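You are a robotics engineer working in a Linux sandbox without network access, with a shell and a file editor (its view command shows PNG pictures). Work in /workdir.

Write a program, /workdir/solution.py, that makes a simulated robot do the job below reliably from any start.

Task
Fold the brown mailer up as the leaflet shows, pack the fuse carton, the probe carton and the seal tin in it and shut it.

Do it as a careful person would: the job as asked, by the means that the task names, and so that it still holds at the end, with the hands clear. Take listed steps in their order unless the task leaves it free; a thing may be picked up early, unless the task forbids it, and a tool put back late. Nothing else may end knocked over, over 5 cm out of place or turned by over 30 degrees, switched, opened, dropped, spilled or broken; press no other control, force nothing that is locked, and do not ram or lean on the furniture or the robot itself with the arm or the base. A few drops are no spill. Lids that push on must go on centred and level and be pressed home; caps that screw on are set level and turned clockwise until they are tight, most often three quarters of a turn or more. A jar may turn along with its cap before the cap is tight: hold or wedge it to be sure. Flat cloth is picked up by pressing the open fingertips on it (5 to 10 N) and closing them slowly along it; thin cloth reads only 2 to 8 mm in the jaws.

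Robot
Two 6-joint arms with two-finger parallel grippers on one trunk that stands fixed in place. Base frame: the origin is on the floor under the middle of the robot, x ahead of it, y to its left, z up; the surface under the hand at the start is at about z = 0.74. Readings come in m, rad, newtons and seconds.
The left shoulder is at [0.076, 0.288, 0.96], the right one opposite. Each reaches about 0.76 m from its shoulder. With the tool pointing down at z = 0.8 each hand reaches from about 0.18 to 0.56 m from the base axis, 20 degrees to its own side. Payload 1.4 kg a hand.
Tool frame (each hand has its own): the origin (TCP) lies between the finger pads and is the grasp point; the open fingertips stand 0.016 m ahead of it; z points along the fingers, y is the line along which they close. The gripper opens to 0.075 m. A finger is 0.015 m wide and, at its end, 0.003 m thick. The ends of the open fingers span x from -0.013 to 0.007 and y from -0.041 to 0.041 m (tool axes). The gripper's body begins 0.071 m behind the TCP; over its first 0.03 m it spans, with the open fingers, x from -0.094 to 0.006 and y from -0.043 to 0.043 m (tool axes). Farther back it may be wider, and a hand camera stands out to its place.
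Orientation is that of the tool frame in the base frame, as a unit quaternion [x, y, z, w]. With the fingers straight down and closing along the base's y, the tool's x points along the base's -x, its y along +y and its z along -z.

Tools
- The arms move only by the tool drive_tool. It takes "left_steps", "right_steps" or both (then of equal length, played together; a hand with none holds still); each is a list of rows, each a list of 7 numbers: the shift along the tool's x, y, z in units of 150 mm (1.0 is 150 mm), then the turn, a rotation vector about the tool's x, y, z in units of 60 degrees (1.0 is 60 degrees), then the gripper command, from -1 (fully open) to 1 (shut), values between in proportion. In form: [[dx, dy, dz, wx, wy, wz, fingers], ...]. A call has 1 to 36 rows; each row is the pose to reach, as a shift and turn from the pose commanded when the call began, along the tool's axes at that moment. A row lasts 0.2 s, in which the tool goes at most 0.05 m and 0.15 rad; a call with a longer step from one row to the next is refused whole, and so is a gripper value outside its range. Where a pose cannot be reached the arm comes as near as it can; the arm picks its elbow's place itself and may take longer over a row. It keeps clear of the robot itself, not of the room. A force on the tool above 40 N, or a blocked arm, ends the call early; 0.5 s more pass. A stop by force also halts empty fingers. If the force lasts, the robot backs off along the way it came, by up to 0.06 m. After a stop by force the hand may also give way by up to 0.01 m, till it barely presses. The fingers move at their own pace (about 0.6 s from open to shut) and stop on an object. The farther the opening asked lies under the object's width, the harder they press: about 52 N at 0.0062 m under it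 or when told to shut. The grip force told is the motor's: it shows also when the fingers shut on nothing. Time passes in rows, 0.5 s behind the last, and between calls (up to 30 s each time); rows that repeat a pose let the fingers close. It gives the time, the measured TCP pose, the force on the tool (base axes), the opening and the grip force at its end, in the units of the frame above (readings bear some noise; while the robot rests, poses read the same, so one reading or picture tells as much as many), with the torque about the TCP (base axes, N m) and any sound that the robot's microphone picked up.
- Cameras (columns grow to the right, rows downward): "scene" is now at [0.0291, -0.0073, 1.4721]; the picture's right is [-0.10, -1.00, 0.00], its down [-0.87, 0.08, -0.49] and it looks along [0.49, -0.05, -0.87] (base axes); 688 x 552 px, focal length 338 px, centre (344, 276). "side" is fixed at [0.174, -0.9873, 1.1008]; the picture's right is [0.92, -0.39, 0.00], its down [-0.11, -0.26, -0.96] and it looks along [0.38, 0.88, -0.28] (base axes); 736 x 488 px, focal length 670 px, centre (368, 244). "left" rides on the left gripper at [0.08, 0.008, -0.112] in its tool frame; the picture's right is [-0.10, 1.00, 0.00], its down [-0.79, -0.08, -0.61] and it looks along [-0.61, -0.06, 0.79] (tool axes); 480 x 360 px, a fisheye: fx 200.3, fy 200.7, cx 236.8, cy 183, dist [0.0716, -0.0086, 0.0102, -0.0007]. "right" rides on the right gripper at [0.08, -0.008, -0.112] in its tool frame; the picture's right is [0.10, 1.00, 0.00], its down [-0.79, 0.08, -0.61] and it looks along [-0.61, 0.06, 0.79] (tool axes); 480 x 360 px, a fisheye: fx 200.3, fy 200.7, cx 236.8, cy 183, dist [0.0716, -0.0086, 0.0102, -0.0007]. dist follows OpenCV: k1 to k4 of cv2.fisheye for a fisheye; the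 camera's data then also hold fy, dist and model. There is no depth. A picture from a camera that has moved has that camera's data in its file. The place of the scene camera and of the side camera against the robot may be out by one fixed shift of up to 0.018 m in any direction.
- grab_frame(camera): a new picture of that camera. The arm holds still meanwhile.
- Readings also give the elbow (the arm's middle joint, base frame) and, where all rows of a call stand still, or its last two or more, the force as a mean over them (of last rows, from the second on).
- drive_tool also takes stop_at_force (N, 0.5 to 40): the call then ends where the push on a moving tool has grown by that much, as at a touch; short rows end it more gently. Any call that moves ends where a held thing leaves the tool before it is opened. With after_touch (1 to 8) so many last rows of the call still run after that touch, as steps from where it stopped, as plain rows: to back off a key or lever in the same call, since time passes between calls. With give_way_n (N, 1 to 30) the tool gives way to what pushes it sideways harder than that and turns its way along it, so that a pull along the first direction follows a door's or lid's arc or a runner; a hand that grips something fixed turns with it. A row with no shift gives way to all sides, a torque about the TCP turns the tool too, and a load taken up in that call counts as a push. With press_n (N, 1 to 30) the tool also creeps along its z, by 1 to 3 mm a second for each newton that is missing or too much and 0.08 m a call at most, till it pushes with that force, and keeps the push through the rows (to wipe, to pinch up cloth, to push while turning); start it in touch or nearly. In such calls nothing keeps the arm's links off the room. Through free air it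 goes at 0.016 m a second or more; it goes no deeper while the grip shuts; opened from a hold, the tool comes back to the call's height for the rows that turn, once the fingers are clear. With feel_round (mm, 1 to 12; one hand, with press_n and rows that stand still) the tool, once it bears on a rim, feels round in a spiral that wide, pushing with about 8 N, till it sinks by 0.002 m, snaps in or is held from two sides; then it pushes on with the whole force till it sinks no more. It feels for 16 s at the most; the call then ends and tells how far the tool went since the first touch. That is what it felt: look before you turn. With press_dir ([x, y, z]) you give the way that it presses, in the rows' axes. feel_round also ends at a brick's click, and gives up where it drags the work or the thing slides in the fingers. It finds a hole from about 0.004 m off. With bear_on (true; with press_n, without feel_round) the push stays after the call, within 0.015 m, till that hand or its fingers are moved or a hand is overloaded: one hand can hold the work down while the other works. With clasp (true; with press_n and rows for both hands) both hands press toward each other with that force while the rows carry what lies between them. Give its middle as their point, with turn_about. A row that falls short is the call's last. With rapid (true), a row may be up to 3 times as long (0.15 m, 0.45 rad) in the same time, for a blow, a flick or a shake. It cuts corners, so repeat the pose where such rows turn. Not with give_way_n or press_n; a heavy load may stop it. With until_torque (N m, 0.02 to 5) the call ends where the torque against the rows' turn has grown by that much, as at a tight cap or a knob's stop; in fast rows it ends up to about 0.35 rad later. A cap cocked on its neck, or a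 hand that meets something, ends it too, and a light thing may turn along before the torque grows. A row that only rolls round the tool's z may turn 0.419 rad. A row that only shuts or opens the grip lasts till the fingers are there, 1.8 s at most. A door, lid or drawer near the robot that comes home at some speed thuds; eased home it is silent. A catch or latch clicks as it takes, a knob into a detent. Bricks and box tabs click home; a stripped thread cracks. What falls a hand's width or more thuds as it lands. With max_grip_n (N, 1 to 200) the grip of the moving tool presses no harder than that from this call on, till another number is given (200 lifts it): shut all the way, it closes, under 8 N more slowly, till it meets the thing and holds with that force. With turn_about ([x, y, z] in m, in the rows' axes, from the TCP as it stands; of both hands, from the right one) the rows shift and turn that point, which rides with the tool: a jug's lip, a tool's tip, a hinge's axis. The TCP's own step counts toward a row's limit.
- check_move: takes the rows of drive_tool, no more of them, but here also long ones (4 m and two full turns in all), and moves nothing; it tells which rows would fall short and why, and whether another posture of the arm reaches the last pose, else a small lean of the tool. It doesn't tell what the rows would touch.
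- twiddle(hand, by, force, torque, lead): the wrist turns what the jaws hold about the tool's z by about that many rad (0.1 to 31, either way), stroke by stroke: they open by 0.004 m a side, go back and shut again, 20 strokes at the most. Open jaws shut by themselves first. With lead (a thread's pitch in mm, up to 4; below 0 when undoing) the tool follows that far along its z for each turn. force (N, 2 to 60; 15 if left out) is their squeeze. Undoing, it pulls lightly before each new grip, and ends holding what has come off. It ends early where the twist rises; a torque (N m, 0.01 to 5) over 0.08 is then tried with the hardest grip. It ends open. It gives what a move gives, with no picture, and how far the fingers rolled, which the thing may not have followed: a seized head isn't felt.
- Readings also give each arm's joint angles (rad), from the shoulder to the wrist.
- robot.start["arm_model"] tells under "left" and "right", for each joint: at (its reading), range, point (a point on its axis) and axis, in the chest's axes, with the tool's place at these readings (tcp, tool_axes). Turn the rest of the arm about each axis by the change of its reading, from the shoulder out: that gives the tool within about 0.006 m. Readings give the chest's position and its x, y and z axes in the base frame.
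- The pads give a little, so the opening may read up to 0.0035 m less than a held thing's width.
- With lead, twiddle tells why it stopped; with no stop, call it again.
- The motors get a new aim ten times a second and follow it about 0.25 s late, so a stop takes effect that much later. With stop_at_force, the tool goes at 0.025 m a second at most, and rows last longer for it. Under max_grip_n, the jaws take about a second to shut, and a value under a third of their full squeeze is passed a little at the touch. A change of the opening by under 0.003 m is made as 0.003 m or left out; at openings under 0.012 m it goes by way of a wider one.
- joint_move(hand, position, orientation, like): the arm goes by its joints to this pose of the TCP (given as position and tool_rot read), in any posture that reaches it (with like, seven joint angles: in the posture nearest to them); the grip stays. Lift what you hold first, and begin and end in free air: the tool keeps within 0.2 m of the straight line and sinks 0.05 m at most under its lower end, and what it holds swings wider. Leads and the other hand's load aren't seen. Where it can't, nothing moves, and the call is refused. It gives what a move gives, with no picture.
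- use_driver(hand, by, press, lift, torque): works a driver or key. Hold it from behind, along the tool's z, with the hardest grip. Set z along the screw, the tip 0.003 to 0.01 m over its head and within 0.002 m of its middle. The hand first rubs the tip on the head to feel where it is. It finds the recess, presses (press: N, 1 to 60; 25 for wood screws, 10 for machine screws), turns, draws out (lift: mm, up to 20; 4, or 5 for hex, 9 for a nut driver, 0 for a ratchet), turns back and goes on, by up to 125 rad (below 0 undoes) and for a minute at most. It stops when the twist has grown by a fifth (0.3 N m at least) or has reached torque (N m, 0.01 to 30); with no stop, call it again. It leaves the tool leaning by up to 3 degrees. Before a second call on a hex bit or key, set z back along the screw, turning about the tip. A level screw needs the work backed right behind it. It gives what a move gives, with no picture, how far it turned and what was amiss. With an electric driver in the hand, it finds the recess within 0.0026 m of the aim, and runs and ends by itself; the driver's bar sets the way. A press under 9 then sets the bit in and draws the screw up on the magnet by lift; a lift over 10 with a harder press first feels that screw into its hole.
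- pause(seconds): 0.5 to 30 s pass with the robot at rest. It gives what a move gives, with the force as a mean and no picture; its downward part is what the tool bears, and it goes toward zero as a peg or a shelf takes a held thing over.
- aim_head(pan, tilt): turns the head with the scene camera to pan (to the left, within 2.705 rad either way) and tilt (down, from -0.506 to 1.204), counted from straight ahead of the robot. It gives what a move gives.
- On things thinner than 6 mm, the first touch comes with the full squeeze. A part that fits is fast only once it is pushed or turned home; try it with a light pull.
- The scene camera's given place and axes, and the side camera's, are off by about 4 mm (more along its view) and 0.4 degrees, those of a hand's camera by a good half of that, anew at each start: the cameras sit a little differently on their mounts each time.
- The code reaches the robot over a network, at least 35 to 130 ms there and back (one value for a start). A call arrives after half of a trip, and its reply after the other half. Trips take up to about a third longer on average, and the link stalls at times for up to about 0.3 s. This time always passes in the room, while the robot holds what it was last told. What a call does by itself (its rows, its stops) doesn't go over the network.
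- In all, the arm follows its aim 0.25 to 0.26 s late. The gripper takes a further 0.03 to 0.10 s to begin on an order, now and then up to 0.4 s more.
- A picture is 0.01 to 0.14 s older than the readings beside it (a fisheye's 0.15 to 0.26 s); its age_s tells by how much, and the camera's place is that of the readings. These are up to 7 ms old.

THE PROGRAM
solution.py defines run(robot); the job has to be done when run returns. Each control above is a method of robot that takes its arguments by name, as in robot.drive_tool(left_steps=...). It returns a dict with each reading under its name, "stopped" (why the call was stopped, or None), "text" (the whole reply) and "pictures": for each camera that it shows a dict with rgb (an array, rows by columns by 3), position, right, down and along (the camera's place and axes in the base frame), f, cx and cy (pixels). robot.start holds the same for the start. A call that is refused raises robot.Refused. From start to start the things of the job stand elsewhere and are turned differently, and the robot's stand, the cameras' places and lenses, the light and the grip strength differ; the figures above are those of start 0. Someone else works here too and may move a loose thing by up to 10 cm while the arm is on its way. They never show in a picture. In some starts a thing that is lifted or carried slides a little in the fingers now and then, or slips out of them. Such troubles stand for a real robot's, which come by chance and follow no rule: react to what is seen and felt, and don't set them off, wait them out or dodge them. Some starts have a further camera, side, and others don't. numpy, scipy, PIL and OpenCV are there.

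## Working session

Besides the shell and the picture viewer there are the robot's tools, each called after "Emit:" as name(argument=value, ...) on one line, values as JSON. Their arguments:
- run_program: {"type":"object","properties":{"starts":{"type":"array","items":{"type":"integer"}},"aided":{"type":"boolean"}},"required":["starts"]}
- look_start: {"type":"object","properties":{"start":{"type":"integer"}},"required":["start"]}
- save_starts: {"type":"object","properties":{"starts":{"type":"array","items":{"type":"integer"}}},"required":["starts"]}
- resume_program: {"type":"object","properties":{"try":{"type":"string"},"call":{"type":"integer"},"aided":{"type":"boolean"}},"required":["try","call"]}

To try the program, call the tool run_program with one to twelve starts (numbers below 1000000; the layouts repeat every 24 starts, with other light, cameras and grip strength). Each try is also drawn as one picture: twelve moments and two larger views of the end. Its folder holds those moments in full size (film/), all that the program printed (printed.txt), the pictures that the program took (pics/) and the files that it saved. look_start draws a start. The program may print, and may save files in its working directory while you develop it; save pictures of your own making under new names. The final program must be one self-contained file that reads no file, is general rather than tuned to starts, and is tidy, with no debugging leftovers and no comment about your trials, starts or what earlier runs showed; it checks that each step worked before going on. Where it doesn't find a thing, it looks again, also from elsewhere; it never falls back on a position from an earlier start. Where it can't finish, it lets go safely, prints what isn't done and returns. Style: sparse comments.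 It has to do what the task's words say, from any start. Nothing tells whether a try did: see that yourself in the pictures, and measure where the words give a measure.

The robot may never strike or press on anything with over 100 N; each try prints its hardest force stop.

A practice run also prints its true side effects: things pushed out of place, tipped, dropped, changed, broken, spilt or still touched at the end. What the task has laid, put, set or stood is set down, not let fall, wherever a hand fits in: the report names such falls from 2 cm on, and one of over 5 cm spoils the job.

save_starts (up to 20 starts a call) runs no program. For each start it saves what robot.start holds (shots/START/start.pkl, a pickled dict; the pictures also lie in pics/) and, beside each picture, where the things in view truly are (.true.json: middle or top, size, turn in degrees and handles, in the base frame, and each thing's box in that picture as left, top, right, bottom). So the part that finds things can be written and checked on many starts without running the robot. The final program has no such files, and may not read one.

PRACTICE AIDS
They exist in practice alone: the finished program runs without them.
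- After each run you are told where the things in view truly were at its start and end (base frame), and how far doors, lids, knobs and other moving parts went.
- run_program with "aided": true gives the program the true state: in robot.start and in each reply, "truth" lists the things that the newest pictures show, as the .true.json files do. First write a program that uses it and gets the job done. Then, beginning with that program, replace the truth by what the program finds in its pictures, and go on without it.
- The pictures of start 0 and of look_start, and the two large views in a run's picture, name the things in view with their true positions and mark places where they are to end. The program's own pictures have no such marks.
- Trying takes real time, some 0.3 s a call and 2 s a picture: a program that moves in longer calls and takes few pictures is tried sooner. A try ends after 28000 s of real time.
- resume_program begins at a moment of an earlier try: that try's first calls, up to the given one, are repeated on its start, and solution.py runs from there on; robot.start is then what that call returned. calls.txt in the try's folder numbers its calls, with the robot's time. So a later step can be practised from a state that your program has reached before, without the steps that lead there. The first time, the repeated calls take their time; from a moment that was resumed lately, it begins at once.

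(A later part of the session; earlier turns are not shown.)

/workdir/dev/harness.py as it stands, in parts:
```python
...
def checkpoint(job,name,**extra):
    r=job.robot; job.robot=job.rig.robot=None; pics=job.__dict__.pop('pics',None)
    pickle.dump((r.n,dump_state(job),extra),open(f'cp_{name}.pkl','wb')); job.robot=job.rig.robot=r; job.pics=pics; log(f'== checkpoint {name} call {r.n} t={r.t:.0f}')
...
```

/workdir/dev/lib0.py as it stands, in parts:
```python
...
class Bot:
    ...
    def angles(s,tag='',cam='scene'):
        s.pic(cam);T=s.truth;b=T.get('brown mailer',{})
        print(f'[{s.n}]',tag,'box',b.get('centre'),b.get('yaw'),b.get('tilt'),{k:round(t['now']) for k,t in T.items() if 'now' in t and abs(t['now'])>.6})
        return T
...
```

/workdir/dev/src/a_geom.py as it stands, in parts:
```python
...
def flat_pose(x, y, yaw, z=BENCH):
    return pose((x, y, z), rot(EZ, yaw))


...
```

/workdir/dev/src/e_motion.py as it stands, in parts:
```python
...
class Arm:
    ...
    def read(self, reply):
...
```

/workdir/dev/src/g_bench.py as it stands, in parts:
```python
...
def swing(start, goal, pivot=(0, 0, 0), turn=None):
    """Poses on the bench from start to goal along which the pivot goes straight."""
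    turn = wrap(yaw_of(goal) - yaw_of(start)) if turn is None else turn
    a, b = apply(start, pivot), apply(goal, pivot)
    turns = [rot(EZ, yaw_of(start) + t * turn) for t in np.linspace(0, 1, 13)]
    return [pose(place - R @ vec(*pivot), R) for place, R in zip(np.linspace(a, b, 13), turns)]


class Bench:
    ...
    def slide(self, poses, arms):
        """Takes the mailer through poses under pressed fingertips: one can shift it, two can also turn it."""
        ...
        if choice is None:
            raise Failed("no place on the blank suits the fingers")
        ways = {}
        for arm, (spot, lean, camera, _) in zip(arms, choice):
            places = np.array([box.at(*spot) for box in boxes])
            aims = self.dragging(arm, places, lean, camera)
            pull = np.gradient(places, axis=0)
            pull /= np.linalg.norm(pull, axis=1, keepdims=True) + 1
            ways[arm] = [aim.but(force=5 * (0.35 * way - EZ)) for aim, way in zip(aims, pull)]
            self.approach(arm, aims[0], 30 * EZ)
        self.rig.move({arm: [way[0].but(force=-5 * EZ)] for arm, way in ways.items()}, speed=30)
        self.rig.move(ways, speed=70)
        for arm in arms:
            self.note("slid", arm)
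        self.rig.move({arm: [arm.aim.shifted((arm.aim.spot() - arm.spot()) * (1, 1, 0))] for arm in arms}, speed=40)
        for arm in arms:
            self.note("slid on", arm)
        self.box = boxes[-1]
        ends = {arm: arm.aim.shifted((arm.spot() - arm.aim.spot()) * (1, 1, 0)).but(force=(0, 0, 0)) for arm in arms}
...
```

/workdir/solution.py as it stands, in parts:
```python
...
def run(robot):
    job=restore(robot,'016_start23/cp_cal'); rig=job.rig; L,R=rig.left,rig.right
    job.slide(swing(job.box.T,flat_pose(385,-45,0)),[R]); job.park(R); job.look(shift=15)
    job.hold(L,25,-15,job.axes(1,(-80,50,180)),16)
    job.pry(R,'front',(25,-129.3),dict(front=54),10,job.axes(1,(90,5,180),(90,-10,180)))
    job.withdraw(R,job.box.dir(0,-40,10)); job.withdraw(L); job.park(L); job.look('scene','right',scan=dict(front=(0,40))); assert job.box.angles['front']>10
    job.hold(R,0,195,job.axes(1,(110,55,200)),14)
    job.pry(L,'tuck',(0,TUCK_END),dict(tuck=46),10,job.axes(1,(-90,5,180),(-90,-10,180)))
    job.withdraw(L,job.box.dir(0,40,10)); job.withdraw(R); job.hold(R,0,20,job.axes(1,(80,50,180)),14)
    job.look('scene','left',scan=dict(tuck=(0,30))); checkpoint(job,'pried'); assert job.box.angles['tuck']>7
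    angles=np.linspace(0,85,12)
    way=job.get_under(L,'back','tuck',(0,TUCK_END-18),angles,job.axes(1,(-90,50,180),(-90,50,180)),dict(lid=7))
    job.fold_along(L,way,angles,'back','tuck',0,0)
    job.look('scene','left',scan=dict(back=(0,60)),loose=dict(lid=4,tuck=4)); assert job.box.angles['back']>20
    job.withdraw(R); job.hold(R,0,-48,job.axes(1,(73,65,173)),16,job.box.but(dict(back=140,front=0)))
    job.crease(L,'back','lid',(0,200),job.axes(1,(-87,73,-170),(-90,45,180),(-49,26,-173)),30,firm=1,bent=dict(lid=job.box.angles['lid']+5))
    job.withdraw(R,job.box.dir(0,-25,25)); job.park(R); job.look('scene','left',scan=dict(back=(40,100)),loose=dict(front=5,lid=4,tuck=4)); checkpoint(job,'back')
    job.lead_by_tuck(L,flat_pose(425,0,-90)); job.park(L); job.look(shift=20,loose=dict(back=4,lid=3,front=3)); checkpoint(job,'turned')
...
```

```bash
cd /workdir; cat dev/src/d_vision.py dev/src/e_motion.py dev/src/f_eyes.py
```

```text
class Picture:
    """A camera picture with its lens, its place and a map of how brown each pixel is."""

    def __init__(self, name, data, cast=None):
        self.name, self.rgb = name, np.asarray(data["rgb"])
        R = Rotation.from_matrix(np.column_stack([data["right"], data["down"], data["along"]])).as_matrix()
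        self.T = pose(np.array(data["position"]) * 1000, R)
        self.f = vec(data["f"], data.get("fy", data["f"]))
        self.centre = vec(data["cx"], data["cy"]) - 0.5
        self.dist = np.array(data["dist"]) if data.get("model") == "fisheye" else None
        self.size = self.rgb.shape[:2]
        self.cast = self.colour_cast() if cast is None else cast
        self.colour = cv2.GaussianBlur(self.rgb.astype(np.float32), (0, 0), 0.7) / self.cast
        r, g, b = self.colour.transpose(2, 0, 1)
        self.warmth = np.log((r + 8) / (b + 8))
        self.brown = r - b
        self.card = (self.warmth > 0.2) & (self.warmth < 0.95) & (self.brown > 24) & (g > b) & (r > g)
        self.hidden = np.zeros(self.size, np.uint8)
        self.spread = np.diag(vec(0.8, 0.8, 0.8, 0.003, 0.003, 0.003) ** 2)

    def colour_cast(self):
        px = cv2.blur(self.rgb.astype(np.float32), (5, 5))[::3, ::3].reshape(-1, 3)
        px = px[(px.min(1) > 25) & (px.max(1) < 245)]
        tint = np.log(px / px[:, 1:2])
        cold = tint[:, 0] - tint[:, 2] <= np.percentile(tint[:, 0] - tint[:, 2], 70)
        middle = np.median(tint[cold], axis=0)
        for _ in range(8):
            apart = np.linalg.norm(tint - middle, axis=1)
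            middle = tint[apart < apart.min() + 0.09].mean(0)
        return np.exp(middle).astype(np.float32)

    def bend(self, theta):
        k, t2 = self.dist, theta ** 2
        return theta * (1 + t2 * (k[0] + t2 * (k[1] + t2 * (k[2] + t2 * k[3]))))

    def project(self, P):
        C = (np.asarray(P, float) - self.T[:3, 3]) @ self.T[:3, :3]
        if self.dist is None:
            return self.centre + self.f * C[..., :2] / np.maximum(C[..., 2:], 20)
        r = np.linalg.norm(C[..., :2], axis=-1, keepdims=True) + 1e-9
        theta = np.arctan2(r, C[..., 2:])
        return self.centre + self.f * C[..., :2] / r * (self.bend(np.minimum(theta, 1.45)) + np.maximum(theta - 1.45, 0))

    def on_plane(self, uv, z):
        xy = (np.asarray(uv, float) - self.centre) / self.f
        if self.dist is not None:
            r = np.linalg.norm(xy, axis=-1, keepdims=True) + 1e-9
            theta = r.copy()
            for _ in range(12):
                theta -= 0.7 * (self.bend(theta) - r)
            xy = xy / r * np.tan(np.minimum(theta, 1.5))
        ray = np.concatenate([xy, np.ones_like(xy[..., :1])], -1) @ self.T[:3, :3].T
        return self.T[:3, 3] + ray * (z - self.T[2, 3]) / ray[..., 2:]

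    def sample(self, image, uv, outside=0):
        uv = np.asarray(uv, np.float32)
        flat = uv if uv.ndim == 3 else uv[:, None]
        out = cv2.remap(image, flat, None, cv2.INTER_LINEAR, borderValue=outside)
        return out if uv.ndim == 3 else out[:, 0]

    def fill(self, mask, uv, value=1):
        cv2.fillPoly(mask, [np.round(np.clip(uv, -3000, 3000) * 8).astype(np.int32)], value, shift=3)

    def hide(self, pieces, margin):
        mask = np.zeros(self.size, np.uint8)
        for piece in pieces:
            P = edge_points(piece, 3)
            C = (P - self.T[:3, 3]) @ self.T[:3, :3]
            P = P[C[:, 2] > 0.1 * np.linalg.norm(C, axis=1)]
            if len(P) > 2:
                self.fill(mask, cv2.convexHull(self.project(P).astype(np.float32))[:, 0])
        self.hidden |= cv2.dilate(mask, cv2.getStructuringElement(cv2.MORPH_ELLIPSE, (2 * margin + 1,) * 2))

    def in_view(self, uv):
        ok = self.sample(self.hidden.astype(np.float32), uv, outside=1) < 0.01
        if self.dist is not None:
            ok &= np.linalg.norm((uv - self.centre) / self.f, axis=-1) < 1.12
        return ok


def draw_mailer(pic, frames):
    mask = np.zeros(pic.size, np.uint8)
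    for name, F in frames.items():
        pic.fill(mask, pic.project(apply(F, RIMS[name][1])))
    return mask


def mismatch(pics, box):
    """The number of pixels in which the pictures and the model disagree."""
    frames = box.frames()
    return sum(np.count_nonzero(((draw_mailer(pic, frames) > 0) != pic.card) & (pic.hidden == 0)) for pic in pics)


def outline_points(pic, frames):
    """Points of the mailer's silhouette in a picture: place, panel, pixel and outward direction."""
    P, ahead, beyond, panel = [], [], [], []
    for i, (name, F) in enumerate(frames.items()):
        rim = RIMS[name][0]
        p, t, n = apply(F, rim[:, :3]), rim[:, 3:6] @ F[:3, :3].T, rim[:, 6:] @ F[:3, :3].T
        sight = p - pic.T[:3, 3]
        normal = np.cross(sight, t)
        normal *= np.sign(np.sum(normal * n, axis=1, keepdims=True))
        normal /= np.linalg.norm(normal, axis=1, keepdims=True) + 1e-9
        p = p + HALF * np.sign(normal @ F[:3, 2])[:, None] * F[:3, 2]
        P.append(p)
        ahead.append(p + t)
        beyond.append(p + normal)
        panel.append(np.full(len(p), i))
    P, panel = np.vstack(P), np.concatenate(panel)
    uv = pic.project(P)
    t = pic.project(np.vstack(ahead)) - uv
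    length = np.linalg.norm(t, axis=1) + 1e-9
    n = t[:, ::-1] * (1, -1) / length[:, None]
    n *= np.sign(np.sum(n * (pic.project(np.vstack(beyond)) - uv), axis=1, keepdims=True))
    mask = draw_mailer(pic, frames).astype(np.float32)
    ok = (pic.sample(mask, uv + 2 * n) < 0.3) & (pic.sample(mask, uv + 4.5 * n) < 0.3)
    ok &= pic.in_view(uv) & pic.in_view(uv + 3 * n) & pic.in_view(uv - 3 * n)
    return P[ok], panel[ok], uv[ok], n[ok], np.minimum(length[ok] * 5 / 3, 1.0)


def find_edges(pic, uv, n, reach):
    """How far along n, in pixels, the card really ends; NaN where no edge shows."""
    s = np.arange(-reach - 3, reach + 3.1, 0.5)
    where = uv[:, None] + s[None, :, None] * n[:, None]
    profile = pic.sample(pic.brown, where)
    inside, outside = profile[:, :-12], profile[:, 12:]
    slope = profile[:, 4:-8] - profile[:, 8:-4]
    good = (inside > 22) & (outside < 0.55 * inside) & (slope > 5) & pic.in_view(where)[:, 12:]
    score = np.where(good, np.minimum(slope / np.maximum(inside, 1), 1), 0) * np.exp(-0.5 * (s[6:-6] / reach) ** 2)
    k = np.clip(score.argmax(1), 2, score.shape[1] - 3)
    rows, near = np.arange(len(k))[:, None], k[:, None] + np.arange(-2, 3)
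    w = np.maximum(slope[rows, near] - 0.5 * slope[rows, near].max(1, keepdims=True), 0) + 1e-9
    return np.where(score.max(1) > 0, (s[6:-6][near] * w).sum(1) / w.sum(1), np.nan)


def twisted(T, twist, centre):
    R = expm(twist[3:])
    return pose(centre + twist[:3] - R @ centre, R) @ T


def fit_mailer(pics, guess, shift=5.0, loose=None, lift=0.05, reach=(10, 7, 5, 3, 3, 2), spread=None):
    """Moves the model, its loose creases and the cameras until the silhouettes agree.

    shift is how far the mailer may have slid, loose tells by crease how far it may have turned.
    The result carries how sure each angle is and which share of each panel's rim was met."""
    loose = loose or {}
    names, order = list(loose), list(PANELS)
    m = 6 + len(names)
    sigma = np.r_[shift, shift, lift, lift / 80, lift / 80, shift / 120, np.radians([loose[k] for k in names])]
    prior = np.zeros((m + 6 * len(pics),) * 2)
    prior[:m, :m] = np.diag(sigma ** -2.0)
    prior[m:, m:] = np.linalg.inv(block_diag(*[pic.spread for pic in pics]) if spread is None else spread)
    moved = np.array([[k in lineage(panel) for k in names] for panel in order], float).reshape(len(order), -1)
    starts = [pic.T.copy() for pic in pics]
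    x, box = np.zeros(len(prior)), guess.but()
    for r in reach:
        frames = box.frames()
        H, g = prior.copy(), -prior @ x
        met, seen = np.zeros(len(order)), np.zeros(len(order))
        for i, pic in enumerate(pics):
            P, panel, uv, n, weight = outline_points(pic, frames)
            pic.match = 0.0
            if not len(P):
                continue
            d = find_edges(pic, uv, n, r)
            found = np.isfinite(d)
            d = np.where(found, d, 0)
            grad = np.column_stack([np.sum((pic.project(P + e) - uv) * n, axis=1) for e in np.eye(3)])
            J = np.zeros((len(P), len(x)))
            J[:, :3], J[:, 3:6] = grad, np.cross(P - box.T[:3, 3], grad)
            for j, k in enumerate(names):
                point, axis = crease_line(k)
                F = frames[k]
                J[:, 6 + j] = moved[panel, j] * (np.cross(P - apply(F, point), grad) @ (F[:3, :3] @ axis))
            J[:, m + 6 * i:m + 6 * i + 6] = -np.hstack([grad, np.cross(P - pic.T[:3, 3], grad)])
            w = found * weight / (1 + (d / (0.35 * r)) ** 2) ** 2 / (0.4 + 0.25 * r) ** 2
            H += J.T @ (J * w[:, None])
            g += J.T @ (w * d)
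            pic.match = np.sum(weight * (found & (np.abs(d) < 1.5))) / max(weight.sum(), 1)
            np.add.at(seen, panel, weight)
            np.add.at(met, panel, weight * (found & (np.abs(d) < 1.5)))
        x += np.linalg.solve(H, g)
        box = guess.but({k: guess.angles[k] + np.degrees(x[6 + j]) for j, k in enumerate(names)},
                        twisted(guess.T, x[:6], guess.T[:3, 3]))
        for i, pic in enumerate(pics):
            pic.T = twisted(starts[i], x[m + 6 * i:m + 6 * i + 6], starts[i][:3, 3])
    cov = np.linalg.inv(H)
    box.camera_shift, box.camera_cov = x[m:], cov[m:, m:]
    box.doubt = {k: np.degrees(np.sqrt(cov[6 + j, 6 + j])) for j, k in enumerate(names)}
    box.met, box.seen = dict(zip(order, met)), dict(zip(order, seen))
    box.match = met.sum() / max(seen.sum(), 1)
    return box


STIFFNESS = 1000 * vec(75, 75, 75, 12, 11.5, 10.5)
FRICTION = np.radians([0.15, 0.42, 0.38, 0.33, 0.28, 0.25])
FLEX = np.radians([0.06, 0.06, 0.06, 0.3, 0.3, 0.3]) / 1000
MASSES, USUAL_WEIGHT = vec(1.2, 0.9, 0.45, 0.4, 0.9), vec(0, 9300, 5100, 400, 0, 0)
TIP = vec(-3, 0, 16)
OPEN = 75.0
ROW = 0.2


class Failed(Exception):
    pass


class Aim:
    """Where a tool should truly be, its opening, and the force it should exert at a point of it."""

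    def __init__(self, T, width, force=(0, 0, 0), point=TIP, torque=(0, 0, 0)):
        self.T, self.width = T, width
        self.force, self.point, self.torque = vec(*force), vec(*point), vec(*torque)

    def but(self, **changes):
        return Aim(**(vars(self) | changes))

    def shifted(self, by):
        return self.but(T=pose(by) @ self.T)

    def spot(self):
        return apply(self.T, self.point)

    def toward(self, other, t):
        R = blend(self.T, other.T, t)[:3, :3]
        a, b = apply(self.T, other.point), other.spot()
        mixed = {k: (1 - t) * vars(self)[k] + t * vars(other)[k] for k in ("width", "force", "point", "torque")}
        return Aim(pose(a + t * (b - a) - R @ other.point, R), **mixed)


def aim_at(place, R, width, point=TIP, force=(0, 0, 0)):
    return Aim(pose(place - R @ vec(*point), R), width, force, point)


class Arm:
    """One arm, with what separates its readings and commands from where it truly is."""

    def __init__(self, name, start):
        self.name = name
        self.chain = Chain(start["arm_model"][name], start["chest position"])
        self.side = self.chain.side
        self.offset, self.lead = np.zeros(6), np.zeros(6)
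        self.read(start)
        self.commanded = self.chain.fk(self.read_q)
        self.aim = Aim(self.T, self.width)
        self.mount = inv(self.commanded) @ Picture(name, start["pictures"][name]).T

    def read(self, reply):
        def value(key):
            return np.array(reply.get(f"{self.name}_mean {key}", reply[f"{self.name}_{key}"]))

        self.read_q = self.chain.ik(pose(1000 * value("position"), Rotation.from_quat(value("tool_rot")).as_matrix()))
        if self.read_q is None:
            self.read_q = value("joint angles")[Chain.USED]
        self.width, self.squeeze = 1000 * float(value("width")), float(value("gripper_force"))
        self.felt = np.r_[value("force"), 1000 * value("torque")]

    def error(self, q, load):
        T, points, dirs = self.chain.links(q)
        centres = np.vstack([(points[1:3] + points[2:4]) / 2, points[4:], apply(T, (-35, 0, -90))])
        moments = MASSES * (centres - points[:, None]).transpose(2, 0, 1) * np.triu(np.ones((6, 5)), -1)
        weight = 9.81 * (dirs[:, 1] * moments[0].sum(1) - dirs[:, 0] * moments[1].sum(1))
        return self.offset + FLEX * (weight - USUAL_WEIGHT - load)

    def load(self):
        """The joint torques with which the arm pushes on things."""
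        q = self.chain.ik(self.commanded)
        return np.zeros(6) if q is None else STIFFNESS * (q - self.lead - self.read_q)

    @property
    def q(self):
        return self.read_q + self.error(self.read_q, self.load())

    @property
    def T(self):
        return self.chain.fk(self.q)

    def spot(self, point=None):
        return apply(self.T, self.aim.point if point is None else point)

    def push(self):
        """The force that the fingertips exert."""
        J = self.chain.jacobian(self.q, self.aim.point)[1][:3]
        return np.linalg.lstsq(J.T / FRICTION[:, None] / STIFFNESS[:, None], self.load() / FRICTION / STIFFNESS, None)[0]

    def shape(self):
        return Shape(self.chain, self.q, self.width)

    def resync(self):
        load = -self.chain.jacobian(self.read_q)[1].T @ self.felt
        self.commanded, self.lead = self.chain.fk(self.read_q + load / STIFFNESS), np.zeros(6)
        self.aim = Aim(self.T, self.aim.width, point=self.aim.point)

    def commands(self, aims):
        """For each aim, the lead that overcomes the joints' friction and the pose to command."""
        out, lead, before = [], self.lead, self.chain.ik(self.aim.T)
        for aim in aims:
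            q = self.chain.ik(aim.T)
            if q is None:
                raise Failed(f"a place is out of the {self.name} arm's reach")
            if before is not None:
                lead = np.clip(lead + 1.5 * (q - before), -FRICTION, FRICTION)
            load = self.chain.jacobian(q, aim.point)[1].T @ np.r_[aim.force, aim.torque]
            before, q = q, q - self.error(q, load) + load / STIFFNESS + lead
            out.append((aim, lead, self.chain.fk(np.clip(q, self.chain.low + 0.01, self.chain.high - 0.01))))
        return out

    def timed(self, way, speed, spin):
        """The aims from the present one on, the share of the time at which each is due, and the rows needed."""
        aims = [self.aim] + list(way)
        cost = [0.0]
        for a, b in zip(aims, aims[1:]):
            d, turn = gap(a.T, b.T)
            push = np.linalg.norm(a.force - b.force)
            cost.append(cost[-1] + max(d / speed, turn / spin, push / 12, abs(a.width - b.width) / 120, 0.01) / ROW)
        return aims, np.array(cost) / cost[-1], cost[-1]


def along(aims, marks, t):
    i = int(np.clip(np.searchsorted(marks, t) - 1, 0, len(aims) - 2))
    return aims[i].toward(aims[i + 1], (t - marks[i]) / (marks[i + 1] - marks[i]))


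def find_path(start, goal, free, low, high):
    """Joint postures from start to goal with free straight ways between them (RRT-Connect)."""
    weight = vec(450, 450, 300, 260, 200, 130)
    rng = np.random.default_rng(0)

    def advance(a, b):
        n = 1 + int(np.linalg.norm((b - a) * weight) / 14)
        for i in range(1, n + 1):
            if not free(a + (b - a) * i / n):
                return a + (b - a) * max(i - 2, 0) / n, False
        return b, True

    if advance(start, goal)[1]:
        return [start, goal]
    trees = [([start], [None]), ([goal], [None])]

    def grow(tree, q):
        i = int(np.argmin(np.linalg.norm((np.array(tree[0]) - q) * weight, axis=1)))
        end, arrived = advance(tree[0][i], q)
        tree[0].append(end)
        tree[1].append(i)
        return end, arrived

    def branch(tree, i):
        return [] if i is None else branch(tree, tree[1][i]) + [tree[0][i]]

    for k in range(400):
        spread = vec(0.5, 0.35, 0.35, 0.5, 0.5, 0.6) * (0.5 + k / 200)
        q = start + (goal - start) * rng.random() + spread * (rng.standard_normal(6) - vec(0, 0.7, 0.3, 0, 0, 0))
        end, _ = grow(trees[k % 2], np.clip(q, low, high))
        if grow(trees[1 - k % 2], end)[1]:
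            break
    else:
        return None
    path = branch(trees[0], len(trees[0][0]) - 1) + branch(trees[1], len(trees[1][0]) - 1)[-2::-1]
    for _ in range(25):
        if len(path) < 3:
            break
        i, j = np.sort(rng.choice(len(path) - 1, 2, replace=False))
        a, b = (path[k] + (path[k + 1] - path[k]) * rng.random() for k in (i, j))
        if advance(a, b)[1]:
            path = path[:i + 1] + [a, b] + path[j + 1:]
    return path


class Rig:
    """Moves the two arms."""

    def __init__(self, robot):
        self.robot = robot
        self.arms = {name: Arm(name, robot.start) for name in HANDS}
        self.left, self.right = self.arms.values()

    def other(self, arm):
        return self.right if arm is self.left else self.left

    def take(self, reply):
        self.reply = reply
        for arm in self.arms.values():
            arm.read(reply)
        return reply

    def move(self, ways, speed=150.0, spin=36.0, still=1, **options):
        """Leads each arm through its aims; tells whether the move ran to its end."""
        timed = {arm: arm.timed(way, speed, spin) for arm, way in ways.items()}
        pace = np.ones(int(np.ceil(max(rows for _, _, rows in timed.values()))))
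        times = np.cumsum(np.r_[0.4, pace, 0.4, 0.15] if speed > 60 else pace)
        plan = {}
        for arm, (aims, marks, _) in timed.items():
            shares = (times / times[-1]) if len(aims) == 2 or len(ways) == 1 else None
            if shares is None:
                shares = np.interp(times / times[-1], np.linspace(0, 1, len(marks)), marks)
            plan[arm] = arm.commands([along(aims, marks, t) for t in shares])
        last, steps = {arm: arm.commanded for arm in plan}, {arm: [] for arm in plan}
        for i in range(len(times)):
            jumps = [gap(last[arm], plan[arm][i][2]) for arm in plan]
            n = max(int(max(d / 48, turn / 8.3)) + 1 for d, turn in jumps)
            for arm in plan:
                aim, lead, T = plan[arm][i]
                steps[arm] += [(aim, lead, blend(last[arm], T, (k + 1) / n)) for k in range(n)]
                last[arm] = T
        for arm in plan:
            steps[arm] += steps[arm][-1:] * still
        total = max(map(len, steps.values()))
        for first in np.array_split(np.arange(total), int(np.ceil(total / 36))):
            if not self.drive({arm: [steps[arm][i] for i in first] for arm in plan}, options):
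                return False
        return True

    def drive(self, steps, options):
        rows = {}
        for arm, own in steps.items():
            relative = [(inv(arm.commanded) @ T, aim.width) for aim, _, T in own]
            rows[arm.name + "_steps"] = [
                [*map(float, T[:3, 3] / 150), *map(float, logm(T[:3, :3]) * 3 / np.pi),
                 float(np.clip(1 - 2 * width / OPEN, -1, 1))] for T, width in relative]
        reply = self.take(self.robot.drive_tool(**rows, **options))
        whole = not reply["stopped"] and "out of reach" not in reply["text"]
        if not whole:
            self.take(self.robot.pause(seconds=0.8))
        for arm, own in steps.items():
            arm.aim, arm.lead, arm.commanded = own[-1]
            if not whole:
                arm.resync()
        return whole

    def route(self, arm, goal, things, margin=15.0):
        """Aims that lead to the goal clear of the furniture, the other arm and the given balls."""
        chain, width = arm.chain, max(arm.aim.width, goal.width)
        partner = self.other(arm).shape().balls() + (0, 0, 0, 15)
        things = np.vstack([things, partner])

        def room(q):
            shape = Shape(chain, q, width)
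            return min(shape.from_furniture(), shape.from_balls(things))

        start, end = chain.ik(arm.aim.T), chain.ik(goal.T)
        if start is None or end is None or chain.slack(end) < 0:
            return None
        ends = [(chain.fk(q), min(room(q), margin) - 1.5) for q in (start, end)]

        def free(q):
            T = chain.fk(q)
            need = min([margin] + [least + 0.15 * gap(T, near)[0] for near, least in ends])
            return room(q) > need

        low, high = chain.low + 0.06, chain.high - 0.06
        low[[2, 4]], high[4] = (0.55, 0.3), np.pi - 0.3
        path = find_path(start, end, free, low, high)
        if path is None:
            return None
        postures = [a + (b - a) * t for a, b in zip(path, path[1:])
                    for t in np.linspace(0, 1, 2 + int(np.abs(b - a).max() / 0.03))[1:]]
        widths = np.linspace(arm.aim.width, goal.width, len(postures) + 1)[1:]
        return [Aim(chain.fk(q), w) for q, w in zip(postures[:-1], widths)] + [goal]

    def travel(self, arm, goal, things, margin=15.0):
        for _ in range(3):
            way = self.route(arm, goal, things, margin) or self.route(arm, goal, things, margin / 3)
            if way is None:
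                break
            if self.move({arm: way}, speed=220, spin=40):
                return
        raise Failed(f"the {arm.name} arm finds no free way")


class Eyes:
    """Takes pictures, and learns from them how far the joints' readings and the cameras' places are off."""

    def __init__(self, rig):
        self.rig = rig
        arm = np.r_[np.radians([1.2, 1.0, 1.2, 2.5, 2.5, 3.0]), 2.5, 2.5, 2.5, 0.004, 0.004, 0.004]
        self.errors = np.zeros(30)
        self.cov = np.diag(np.r_[arm, arm, 10, 10, 10, 0.007, 0.007, 0.007] ** 2)

    def picture(self, name, data=None):
        pic = Picture(name, data or self.rig.robot.grab_frame(camera=name)["pictures"][name])
        pic.given = pic.T.copy()
        self.place(pic)
        for arm in self.rig.arms.values():
            pieces = arm.shape().pieces()
            pic.hide(pieces[:3] if arm.name == name else pieces, 3 if name in (arm.name, "scene") else 5)
        pic.hide([PLATE], 3)
        return pic

    def place(self, pic):
        pic.gain = np.zeros((6, 30))
        if pic.name == "scene":
            R = pic.given[:3, :3]
            pic.T = pose(pic.given[:3, 3] + self.errors[24:27], R @ expm(self.errors[27:]))
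            pic.gain[:, 24:] = block_diag(np.eye(3), R)
            pic.spread = np.diag(vec(0.3, 0.3, 0.3, 0.0004, 0.0004, 0.0004) ** 2)
            return
        arm, k = self.rig.arms[pic.name], 12 * HANDS.index(pic.name)
        q = arm.chain.ik(pic.given @ inv(arm.mount))
        q = arm.read_q if q is None else q
        T, J = arm.chain.jacobian(q + arm.error(q, arm.load()), arm.mount[:3, 3])
        pic.T = T @ arm.mount @ pose(self.errors[k + 6:k + 9], expm(self.errors[k + 9:k + 12]))
        pic.gain[:, k:k + 12] = np.hstack([J, block_diag(pic.T[:3, :3], pic.T[:3, :3])])

    def learn(self, pics, box, shift=15.0):
        """Fits the flat blank in pictures taken at one moment and refines the calibration by it."""
        A = np.vstack([pic.gain for pic in pics])
        S = A @ self.cov @ A.T + 2 * block_diag(*[pic.spread for pic in pics])
        wide = np.sqrt(S.diagonal().reshape(-1, 6)[:, 3:].max()) > 0.02
        fitted = fit_mailer(pics, box, shift, reach=(25, 20, 14, 10, 7, 5, 3, 3, 2)[0 if wide else 3:], spread=S)
        good = [pic for pic in pics if pic.match > 0.8]
        if len(good) < len(pics):
            for pic in good:
                self.place(pic)
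            return self.learn(good, box, shift) if good else None
        K = self.cov @ A.T @ np.linalg.inv(S)
        self.errors = self.errors + K @ fitted.camera_shift
        self.cov = self.cov - K @ (S - fitted.camera_cov) @ K.T
        for k, arm in enumerate(self.rig.arms.values()):
            before = arm.T
            arm.offset = self.errors[12 * k:12 * k + 6]
            arm.aim = arm.aim.but(T=arm.T @ inv(before) @ arm.aim.T)
        return fitted

    def doubt(self, arm, q):
        """How far off the fingertips may be in this posture, in mm."""
        k = 12 * HANDS.index(arm.name)
        J = arm.chain.jacobian(q, TIP)[1][:3]
        return np.sqrt(np.trace(J @ self.cov[k:k + 6, k:k + 6] @ J.T))
```

```bash
cd /workdir; cat dev/harness.py dev/mock.py dev/env.py dev/opt.py dev/o_front.py
```

```text
# development harness: exec'd by solution.py during experiments
import builtins
exec(open('/workdir/dev/env.py').read())
_out=open('out.txt','w')
def log(*a): builtins.print(*a,file=_out,flush=True)
class Proxy:
    def __init__(s,robot,n=0): s._r=robot; s.start=robot.start; s.n=n; s.Refused=robot.Refused; s.rec=[]; s.truth=robot.start.get('truth'); s.t=robot.start.get('time_s',0)
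    def __getattr__(s,k):
        f=getattr(s._r,k)
        def call(**a):
            r=f(**a); s.n+=1; s.t=r.get('time_s',s.t)
            if r.get('truth'): s.truth=r['truth']
            s.rec.append((s.n,k,a,r))
            if k=='drive_tool':
                for l in r['text'].split('\n'):
                    if not any(w in l for w in('_position','_rot','_force:','_torque','_width','_joint','_elbow','chest','head pan','time_s','joints allow','mean force','mean torque')): log(f'   ![{s.n}]',l[:220])
            return r
        return call
    def save(s): pickle.dump((s.start,s.rec),open('log.pkl','wb'))
import signal,threading
def watchdog(seconds):
    def bark():
        import faulthandler
        log('WATCHDOG'); faulthandler.dump_traceback(file=_out); os._exit(3)
    t=threading.Timer(seconds,bark); t.daemon=True; t.start()
watchdog(float(os.environ.get('DOG',1200)))
def checkpoint(job,name,**extra):
    r=job.robot; job.robot=job.rig.robot=None; pics=job.__dict__.pop('pics',None)
    pickle.dump((r.n,dump_state(job),extra),open(f'cp_{name}.pkl','wb')); job.robot=job.rig.robot=r; job.pics=pics; log(f'== checkpoint {name} call {r.n} t={r.t:.0f}')
def dump_state(o):
    if type(o).__name__ in('Bench','Folder','Job','Rig','Eyes','Arm','Aim','Mailer','Chain','Item'): return ('OBJ',type(o).__name__,{k:dump_state(v) for k,v in vars(o).items() if k not in('rig','left','right','reply') or type(o).__name__ in('Bench','Folder','Job')})
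    if isinstance(o,dict): return {k:dump_state(v) for k,v in o.items()}
    if isinstance(o,list): return [dump_state(v) for v in o]
    return o
def load_state(o):
    if isinstance(o,tuple) and len(o)==3 and isinstance(o[0],str) and o[0]=='OBJ':
        c=globals().get('Job',Folder) if o[1] in('Bench','Folder','Job') else globals()[o[1]];x=c.__new__(c);x.__dict__.update({k:load_state(v) for k,v in o[2].items()});return x
    if isinstance(o,dict): return {k:load_state(v) for k,v in o.items()}
    if isinstance(o,list): return [load_state(v) for v in o]
    return o
def restore(robot,path):
    n,state,extra=pickle.load(open('/workdir/runs/'+path+'.pkl','rb'));job=load_state(state)
    job.robot=job.rig.robot=Proxy(robot,n);job.eyes.rig=job.rig;job.rig.left,job.rig.right=job.rig.arms.values();job.extra=extra;job.__dict__.setdefault('near_edge',200.);return job
def tell(job,tag='',cam='scene',grab=True):
    if grab: job.robot.grab_frame(camera=cam)
    T={t['name']:t for t in job.robot.truth};b=T.get('brown mailer',{})
    log(f'[{job.robot.n}]',tag,'box',[round(1000*v) for v in b.get('centre',[])],b.get('yaw'),b.get('tilt'),' '.join(f"{SHORT[k[13:]]}={t['now']:.0f}" for k,t in T.items() if 'now' in t and abs(t['now'])>.6))
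    return {SHORT[k[13:]]:t['now'] for k,t in T.items() if 'now' in t}
def say(job,arm,tag=''):
    B=inv(job.box.T);R=B[:3,:3]
    log(f'[{job.robot.n}]',tag,arm.name[0],'at',apply(B,arm.spot()),'off',R@(arm.spot()-arm.aim.spot()),'push',R@arm.push(),'felt',-R@arm.felt[:3],'w %.1f'%arm.width)
def _note(job,tag,arm=None,cam=None):
    if arm: say(job,arm,tag); say(job,job.rig.other(arm),'   ')
    tell(job,tag,cam or (arm.name if arm else 'scene'))
Folder.note=_note
_stroke=Bench.stroke
def stance_of(job,R,mirror=1):
    z,x=job.box.T[:3,:3].T@R[:,2],job.box.T[:3,:3].T@R[:,0];c=x-z*x[2]/z[2]
    return tuple(int(round(v)) for v in(np.degrees(np.arctan2(z[1],mirror*z[0])),np.degrees(np.arccos(-z[2])),np.degrees(np.arctan2(c[1],mirror*c[0]))))
def _logged_stroke(job,arm,stations,keys,*a,**k):
    try: return _stroke(job,arm,stations,keys,*a,**k)
    finally:
        if job.last_room[1]>0:
            log('   stroke',arm.name,'room %.0f bend %.0f'%job.last_room,[stance_of(job,R) for R in keys])
            if os.environ.get('SEARCH'): search(job,arm,stations,keys)
def search(job,arm,stations,keys):
    rng=np.random.default_rng(0);idx=np.linspace(0,len(stations)-1,len(keys)).round().astype(int);found=[]
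    def rooms(ks): return [job.room(arm,p(R),th) for (p,th),R in zip(stations,between(ks,len(stations)))]
    log('      nominal',np.array(rooms(keys)))
    for i,R0 in zip(idx,keys):
        c=[]
        for _ in range(1500):
            R=job.axes(1,(rng.uniform(-180,180),75*rng.random()**.7,rng.uniform(-180,180)))[0];r=job.room(arm,stations[i][0](R),stations[i][1])
            c.append((min(r,16)-.03*gap(pose(R=R),pose(R=R0))[1],round(r),stance_of(job,R)))
        log('      key',i,[x[1:] for x in sorted(c,reverse=True)[:4]])
Bench.stroke=_logged_stroke
def compare(job,tag=''):
    T={t['name']:t for t in job.robot.truth};tr={SHORT[k[13:]]:t['now'] for k,t in T.items() if 'now' in t};b=job.box
    log(f'[{job.robot.n}] fit {tag} m={b.match:.2f} n={sum(b.seen.values()):.0f}',b.T[:3,3],'%.1f'%yaw_of(b.T),'| true',[round(1000*v) for v in T.get('brown mailer',{}).get('centre',[])],T.get('brown mailer',{}).get('yaw'),' '.join(f'{k}={b.angles[k]:.0f}~{b.doubt[k]:.0f}({tr.get(k,np.nan):.0f})' for k in b.doubt))
    for p in job.pics: cv2.imwrite(f'fit_{job.robot.n}_{p.name}.png',overlay(p,b,2 if p.name!='scene' else 2)[...,::-1])
_look=Bench.look
def _logged_look(job,*a,**k):
    b=_look(job,*a,**k)
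    if job.robot.truth: compare(job)
    return b
Bench.look=_logged_look
# dry run of solution.py against a kinematic stand-in: python3 mock.py START
import sys,os
os.makedirs('/tmp/mock',exist_ok=True);os.chdir('/tmp/mock');os.environ.setdefault('DOG','120')
exec(compile(open('/workdir/solution.py').read(),'solution.py','exec'))
class Mock:
    class Refused(Exception): pass
    def __init__(s,n):
        s.start=start(n);s.start['truth']=list(truth(n).values());s.ch={h:Chain(s.start['arm_model'][h],s.start['chest position']) for h in HANDS}
        s.T={h:s.ch[h].tool.copy() for h in HANDS};s.w={h:75 for h in HANDS};s.t=0
        s.mount={h:inv(s.T[h])@Picture(h,s.start['pictures'][h],cast=1).T for h in HANDS}
    def reply(s):
        r={'stopped':None,'text':'time_s: 0','time_s':s.t}
        for h in HANDS:
            q=s.ch[h].ik(s.T[h]);r|={h+'_position':list(s.T[h][:3,3]/1000),h+'_tool_rot':list(Rotation.from_matrix(s.T[h][:3,:3]).as_quat()),h+'_joint angles':list(np.insert(q,2,0)),h+'_width':s.w[h]/1000,h+'_gripper_force':0,h+'_force':[0,0,0],h+'_torque':[0,0,0]}
        return r
    def drive_tool(s,**a):
        for h in HANDS:
            rows=a.get(h+'_steps')
            if not rows: continue
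            assert len(rows)<=36;T0=s.T[h]
            for r in rows:
                T=T0@pose(np.array(r[:3])*150,expm(np.array(r[3:6])*np.pi/3));d,t=gap(T,s.T[h]);assert d<=50 and t<=8.6,(d,t);s.T[h]=T;s.w[h]=(1-r[6])*37.5
            n=len(rows)
        s.t+=.2*n+.6;return s.reply()
    def pause(s,seconds): s.t+=seconds;return s.reply()
    def aim_head(s,**a): return s.reply()
    def check_move(s,**a): return {'text':'every row is in reach'}
    def grab_frame(s,camera):
        d=dict(s.start['pictures'][camera])
        if camera in HANDS:
            T=s.T[camera]@s.mount[camera];d|=dict(position=T[:3,3]/1000,right=T[:3,0],down=T[:3,1],along=T[:3,2])
        import gc
        jobs=[o for o in gc.get_objects() if isinstance(o,Bench) and getattr(o,'box',None) is not None]
        if jobs:
            pic=Picture(camera,d,cast=1);pic.given=pic.T.copy();jobs[0].eyes.place(pic);m=draw_mailer(pic,jobs[0].box.frames())
            d['rgb']=np.where(m[...,None]>0,np.array([190,150,105],'u1'),np.array([70,70,70],'u1'))
        return {'pictures':{camera:d},'truth':s.start['truth']}
_restore=restore
def restore(robot,path):
    job=_restore(robot,path)
    for h,a in job.rig.arms.items(): robot.T[h]=a.commanded.copy();robot.w[h]=a.aim.width
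    return job
t=time.time();run(Mock(int(sys.argv[1])));print(open('out.txt').read()[-3000:],'cpu',time.time()-t)
import sys,glob,pickle,json,os,time
for _f in sorted(glob.glob('/workdir/dev/src/*.py')): exec(compile(open(_f).read(),_f,'exec'))
np.set_printoptions(precision=1,suppress=True,linewidth=200)
def start(s): return pickle.load(open(f'/workdir/shots/{s}/start.pkl','rb'))
def truth(s):
    T={}
    for f in glob.glob(f'/workdir/shots/{s}/pics/*.true.json'):
        for t in json.load(open(f))['things']: T[t['name']]=t
    return T
SHORT={'front wall':'front','back wall':'back','lid':'lid','tuck flap':'tuck'}
for _s,_t in(('right','+'),('left','-')):
    for _a,_b in(('front ear','front_ear'),('back ear','back_ear'),('lid wing','wing'),('outer wall','outer'),('wall top','top'),('inner wall','inner')): SHORT[_s+' '+_a]=_b+_t
def true_box(things):
    if isinstance(things,list): things={t['name']:t for t in things}
    b=things['brown mailer'];parts={SHORT[n[13:]]:t for n,t in things.items() if n[13:] in SHORT}
    M=Mailer(np.eye(4),{k:t['now'] for k,t in parts.items()});F=M.frames()
    A=[vec(0,0,1.5)];B=[np.array(b['centre'])*1000]
    for k,t in parts.items():
        if all(a in parts for a in lineage(k)[:-1]) or not any(abs(t['now'])>1 for t in parts.values()):
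            pt=crease_line(k)[0].copy()
            if 'ear' in k: pt[1]=96.2*(1 if 'back' in k else -1)
            if 'wing' in k: pt[1]=187.9
            A.append(apply(F[k],pt));B.append(np.array(t['pivot'])*1000)
    A=np.array(A)[:,:2];B=np.array(B)[:,:2];a,c=A-A.mean(0),B-B.mean(0)
    yaw=np.degrees(np.arctan2(np.sum(a[:,0]*c[:,1]-a[:,1]*c[:,0]),np.sum(a*c))) if len(A)>3 else b['yaw']
    t=B.mean(0)-rot(EZ,yaw)[:2,:2]@A.mean(0);M.T=flat_pose(*t,yaw);M.known=set(parts);M.tilt=b['tilt'];return M
def overlay(pic,box,k=2,full=False):
    im=cv2.resize((255*(pic.rgb/255)**.75).astype('u1'),None,fx=k,fy=k,interpolation=cv2.INTER_CUBIC)
    cs,_=cv2.findContours(cv2.resize(pic.hidden,None,fx=k,fy=k,interpolation=0),cv2.RETR_LIST,cv2.CHAIN_APPROX_SIMPLE);cv2.drawContours(im,cs,-1,(0,160,255),1)
    if box is None: return im
    if full:
        for n,F in box.frames().items(): cv2.polylines(im,[np.round((pic.project(apply(F,RIMS[n][1]))+.5)*k-.5).astype(np.int32)],True,(255,255,0),1)
    P,pa,uv,n,w=outline_points(pic,box.frames())
    if len(P):
        d=find_edges(pic,uv,n,2)
        for p,e in zip(uv,d): cv2.circle(im,tuple(np.round((p+.5)*k-.5).astype(int)),1,(0,255,0) if abs(e)<1.5 else (255,0,0),-1)
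    return im
def show(ims,cols=3,name='m'):
    h=max(i.shape[0] for i in ims);w=max(i.shape[1] for i in ims);W=np.zeros((h*((len(ims)+cols-1)//cols),w*cols,3),'u1')
    for i,im in enumerate(ims): W[i//cols*h:i//cols*h+im.shape[0],i%cols*w:i%cols*w+im.shape[1]]=im
    cv2.imwrite(f'/workdir/pics/{name}.png',W[...,::-1])
def read_pose(r,h): return pose(np.array(r[h+'_position'])*1000,Rotation.from_quat(r[h+'_tool_rot']).as_matrix())
# offline stance search: exec this, then optimise(step, dict(name=(start, sigma, weight)), box)
exec(open('/workdir/dev/env.py').read())
import multiprocessing as mp
class Still:
    start=start(23)
    def pause(s,**a): return None
rooms=[];why=False;shots=[]
def _stroke(job,arm,stations,keys,want=13,freedom=None):
    aims=[p(R) for (p,_),R in zip(stations,between(keys,len(stations)))]
    r=[job.room(arm,a,th) for a,(_,th) in zip(aims,stations)];rooms.append(r)
    if why:
        i=int(np.argmin(r));q=arm.chain.ik(aims[i].T);o=job.rig.other(arm)
        if q is not None:
            S=Shape(arm.chain,q,aims[i].width);sl=np.degrees(np.minimum(q-arm.chain.low,arm.chain.high-q))
            print('  ',arm.name,np.round(r).astype(int),'worst: joint',sl.argmin(),'%.0f furn %.0f partner %.0f fixt %.0f'%(3*sl.min(),S.from_furniture(False),S.from_balls(o.shape().balls()+(0,0,0,8)),S.from_balls(job.fixtures)))
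            for k in sorted({0,i,len(r)-1}): shots.append((Shape(arm.chain,arm.chain.ik(aims[k].T),aims[k].width),o.shape(),stations[k][1]))
        else: print('  ',arm.name,'no ik',np.round(r))
    return aims
Bench.stroke=_stroke
def _move(rig,ways,*a,**k):
    for arm,w in ways.items(): arm.aim=list(w)[-1]
    return True
Rig.move=_move; Rig.travel=lambda rig,arm,goal,*a,**k:_move(rig,{arm:[goal]}); Rig.take=lambda rig,r:r
Bench.look=lambda job,*a,**k:job.box; Bench.obstacles=lambda job:None
def _shape(arm):
    q=arm.chain.ik(arm.aim.T); return Shape(arm.chain,arm.read_q if q is None else q,arm.aim.width)
Arm.shape=_shape
job=globals().get('Job',Folder)(Still());L,R=job.rig.left,job.rig.right
job.fixtures=balls([(x,y,z) for x in range(660,800,40) for y in range(-500,-60,40) for z in range(760,1000,40)],20)
def evaluate(step,p,box):
    del rooms[:];job.box=box.but()
    for a in(L,R): job.park(a)
    step(**p);return [min(r) for r in rooms],np.concatenate(rooms)
def _run(seed):
    step,spec,box,n,cap=TASK;rng=np.random.default_rng(seed);names=list(spec)
    x0,sg,wt=(np.concatenate([np.broadcast_to(np.array(spec[k][i],float),np.shape(spec[k][0])).ravel() for k in names]) for i in range(3))
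    def unpack(x):
        p,i={},0
        for k in names: m=np.size(spec[k][0]);p[k]=np.round(x[i:i+m]).reshape(np.shape(spec[k][0])).astype(int).tolist();i+=m
        return p
    def f(x):
        m,al=evaluate(step,unpack(x),box);al=np.minimum(al,cap)
        return .8*al.min()+.2*np.mean(np.minimum(m,cap))+.1*al.mean()-np.sum(wt*((x-x0)/np.maximum(sg,1e-9))**2)
    x=x0+sg*rng.standard_normal(len(x0))*(.7 if seed else 0);b=f(x)
    for s in np.geomspace(.8,.08,n):
        y=x+s*sg*rng.standard_normal(len(x))*(rng.random(len(x))<.4);v=f(y)
        if v>b: x,b=y,v
    return b,unpack(x)
def optimise(step,spec,box,n=500,cap=25,seeds=4):
    global TASK,why;TASK=(step,spec,box,n,cap)
    with mp.Pool(min(seeds,os.cpu_count())) as P: res=sorted(P.map(_run,range(seeds)),key=lambda r:-r[0])
    for b,p in res[:3]: print('%.1f'%b,p,np.round(evaluate(step,p,box)[0]))
    explain(step,res[0][1],box);return res[0][1]
def explain(step,p,box,draw=True):
    global why;why=True;del shots[:];evaluate(step,p,box);why=False
    if draw: show([im for s in shots[-9:] for im in [render(*s)]],3,'opt')
def render(a,b,things,size=520):
    im=np.full((size,size,3),255,'u1');az,el=np.radians([200,35]);view=vec(np.cos(az)*np.cos(el),np.sin(az)*np.cos(el),np.sin(el));V=axes(-view,cross(EZ,view))
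    c=vec(400,0,830);pr=lambda P:((P-c)@V[:,:2]*.85+size/2);items=[]
    for S,col in((a,(220,60,60)),(b,(60,60,220))):
        for piece in S.pieces():
            H=ConvexHull(piece)
            for t,e in zip(H.simplices,H.equations):
                if e[:3]@view>0: items.append((piece[t].mean(0)@view,pr(piece[t]),tuple(int(v*(.45+.55*abs(e[:3]@unit(view+EZ)))) for v in col)))
    for p in things[np.isin(things[:,3],(HALF,-14))]: items.append((p[:3]@view,pr(p[:3]),(200,150,60)))
    cv2.polylines(im,[pr(apply(job.box.T,RIMS['floor'][1])).astype(np.int32)],True,(0,0,0),1)
    for _,uv,col in sorted(items,key=lambda i:i[0]):
        cv2.circle(im,tuple(uv.astype(int)),2,col,-1) if uv.ndim==1 else cv2.fillConvexPoly(im,uv.astype(np.int32),col)
    return im
def st(fwd,side,cam,heading=90):
    z=rot(EZ,heading)@unit(vec(np.tan(np.radians(fwd)),np.tan(np.radians(side)),-1));return tuple(int(round(v)) for v in(np.degrees(np.arctan2(z[1],z[0])),np.degrees(np.arccos(-z[2])),cam))
exec(open('/workdir/dev/opt.py').read())
box=Mailer(flat_pose(440,0,-90),dict(back=78,lid=1,tuck=12))
for x in (420,440,460,480):
    b=box.but(T=flat_pose(x,0,-90));job.box=b;job.park(R)
    print(x,[round(job.room(L,job.at_wing(L,c),job.around(L,c,touched=['wing-']))) for c in [b.but(T=T) for T in swing(flat_pose(385,-30,0),b.T)[::3]]+[job.tipped(b,10),job.tipped(b,16)]])
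def lift(at,hold,x,keys):
    job.hold(L,*at,job.axes(1,hold),12,job.box.but(dict(front=140)))
    job.lift_way(R,'front','front',(x,-115),np.linspace(4,140,12),job.axes(1,*[st(*k) for k in keys]))
p=optimise(lift,dict(at=((-45,3),(15,4),(1.5,1)),hold=((-10,40,172),(40,15,40),.2),x=(32,10,1),keys=(((45,20,0),(30,25,0),(15,25,0)),((4,15,5),(15,15,10),(15,15,10)),.5)),box,500,seeds=2);print([st(*k) for k in p['keys']])
```

```bash
cd /workdir; python3 - <<'E'
s=open('solution.py').read()
s=s.replace("; assert job.box.angles['front']>10","; checkpoint(job,'pryfront')").replace("; assert job.box.angles['tuck']>7","")
s=s.replace("job.slide(swing(job.box.T,flat_pose(385,-45,0)),[R])","job.slide(swing(job.box.T,flat_pose(385,-60,0)),[R])")
open('solution.py','w').write(s)
s=open('dev/src/g_bench.py').read()
s=s.replace("aim.but(force=5 * (0.35 * way - EZ))","aim.but(force=8 * (0.45 * way - EZ))").replace("[way[0].but(force=-5 * EZ)]","[way[0].but(force=-8 * EZ)]")
open('dev/src/g_bench.py','w').write(s)
E
cd dev; DOG=200 timeout 220 python3 mock.py 23 | tail -5
```

```text
[164] creased box [431, 51, 741] 2.0 0 
[169] fit  m=0.96 n=316 [424.6  -1.4 740. ] -90.0 | true [431, 51, 741] 2.0 back_ear-=74~0(0) front=63~0(0) back=78~0(-0)
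[173] fit  m=1.00 n=212 [423.3  -1.6 740. ] -89.9 | true [431, 51, 741] 2.0 front=64~1(0) back=78~0(-0)
== checkpoint ears call 173 t=317
 cpu 19.317023277282715
```

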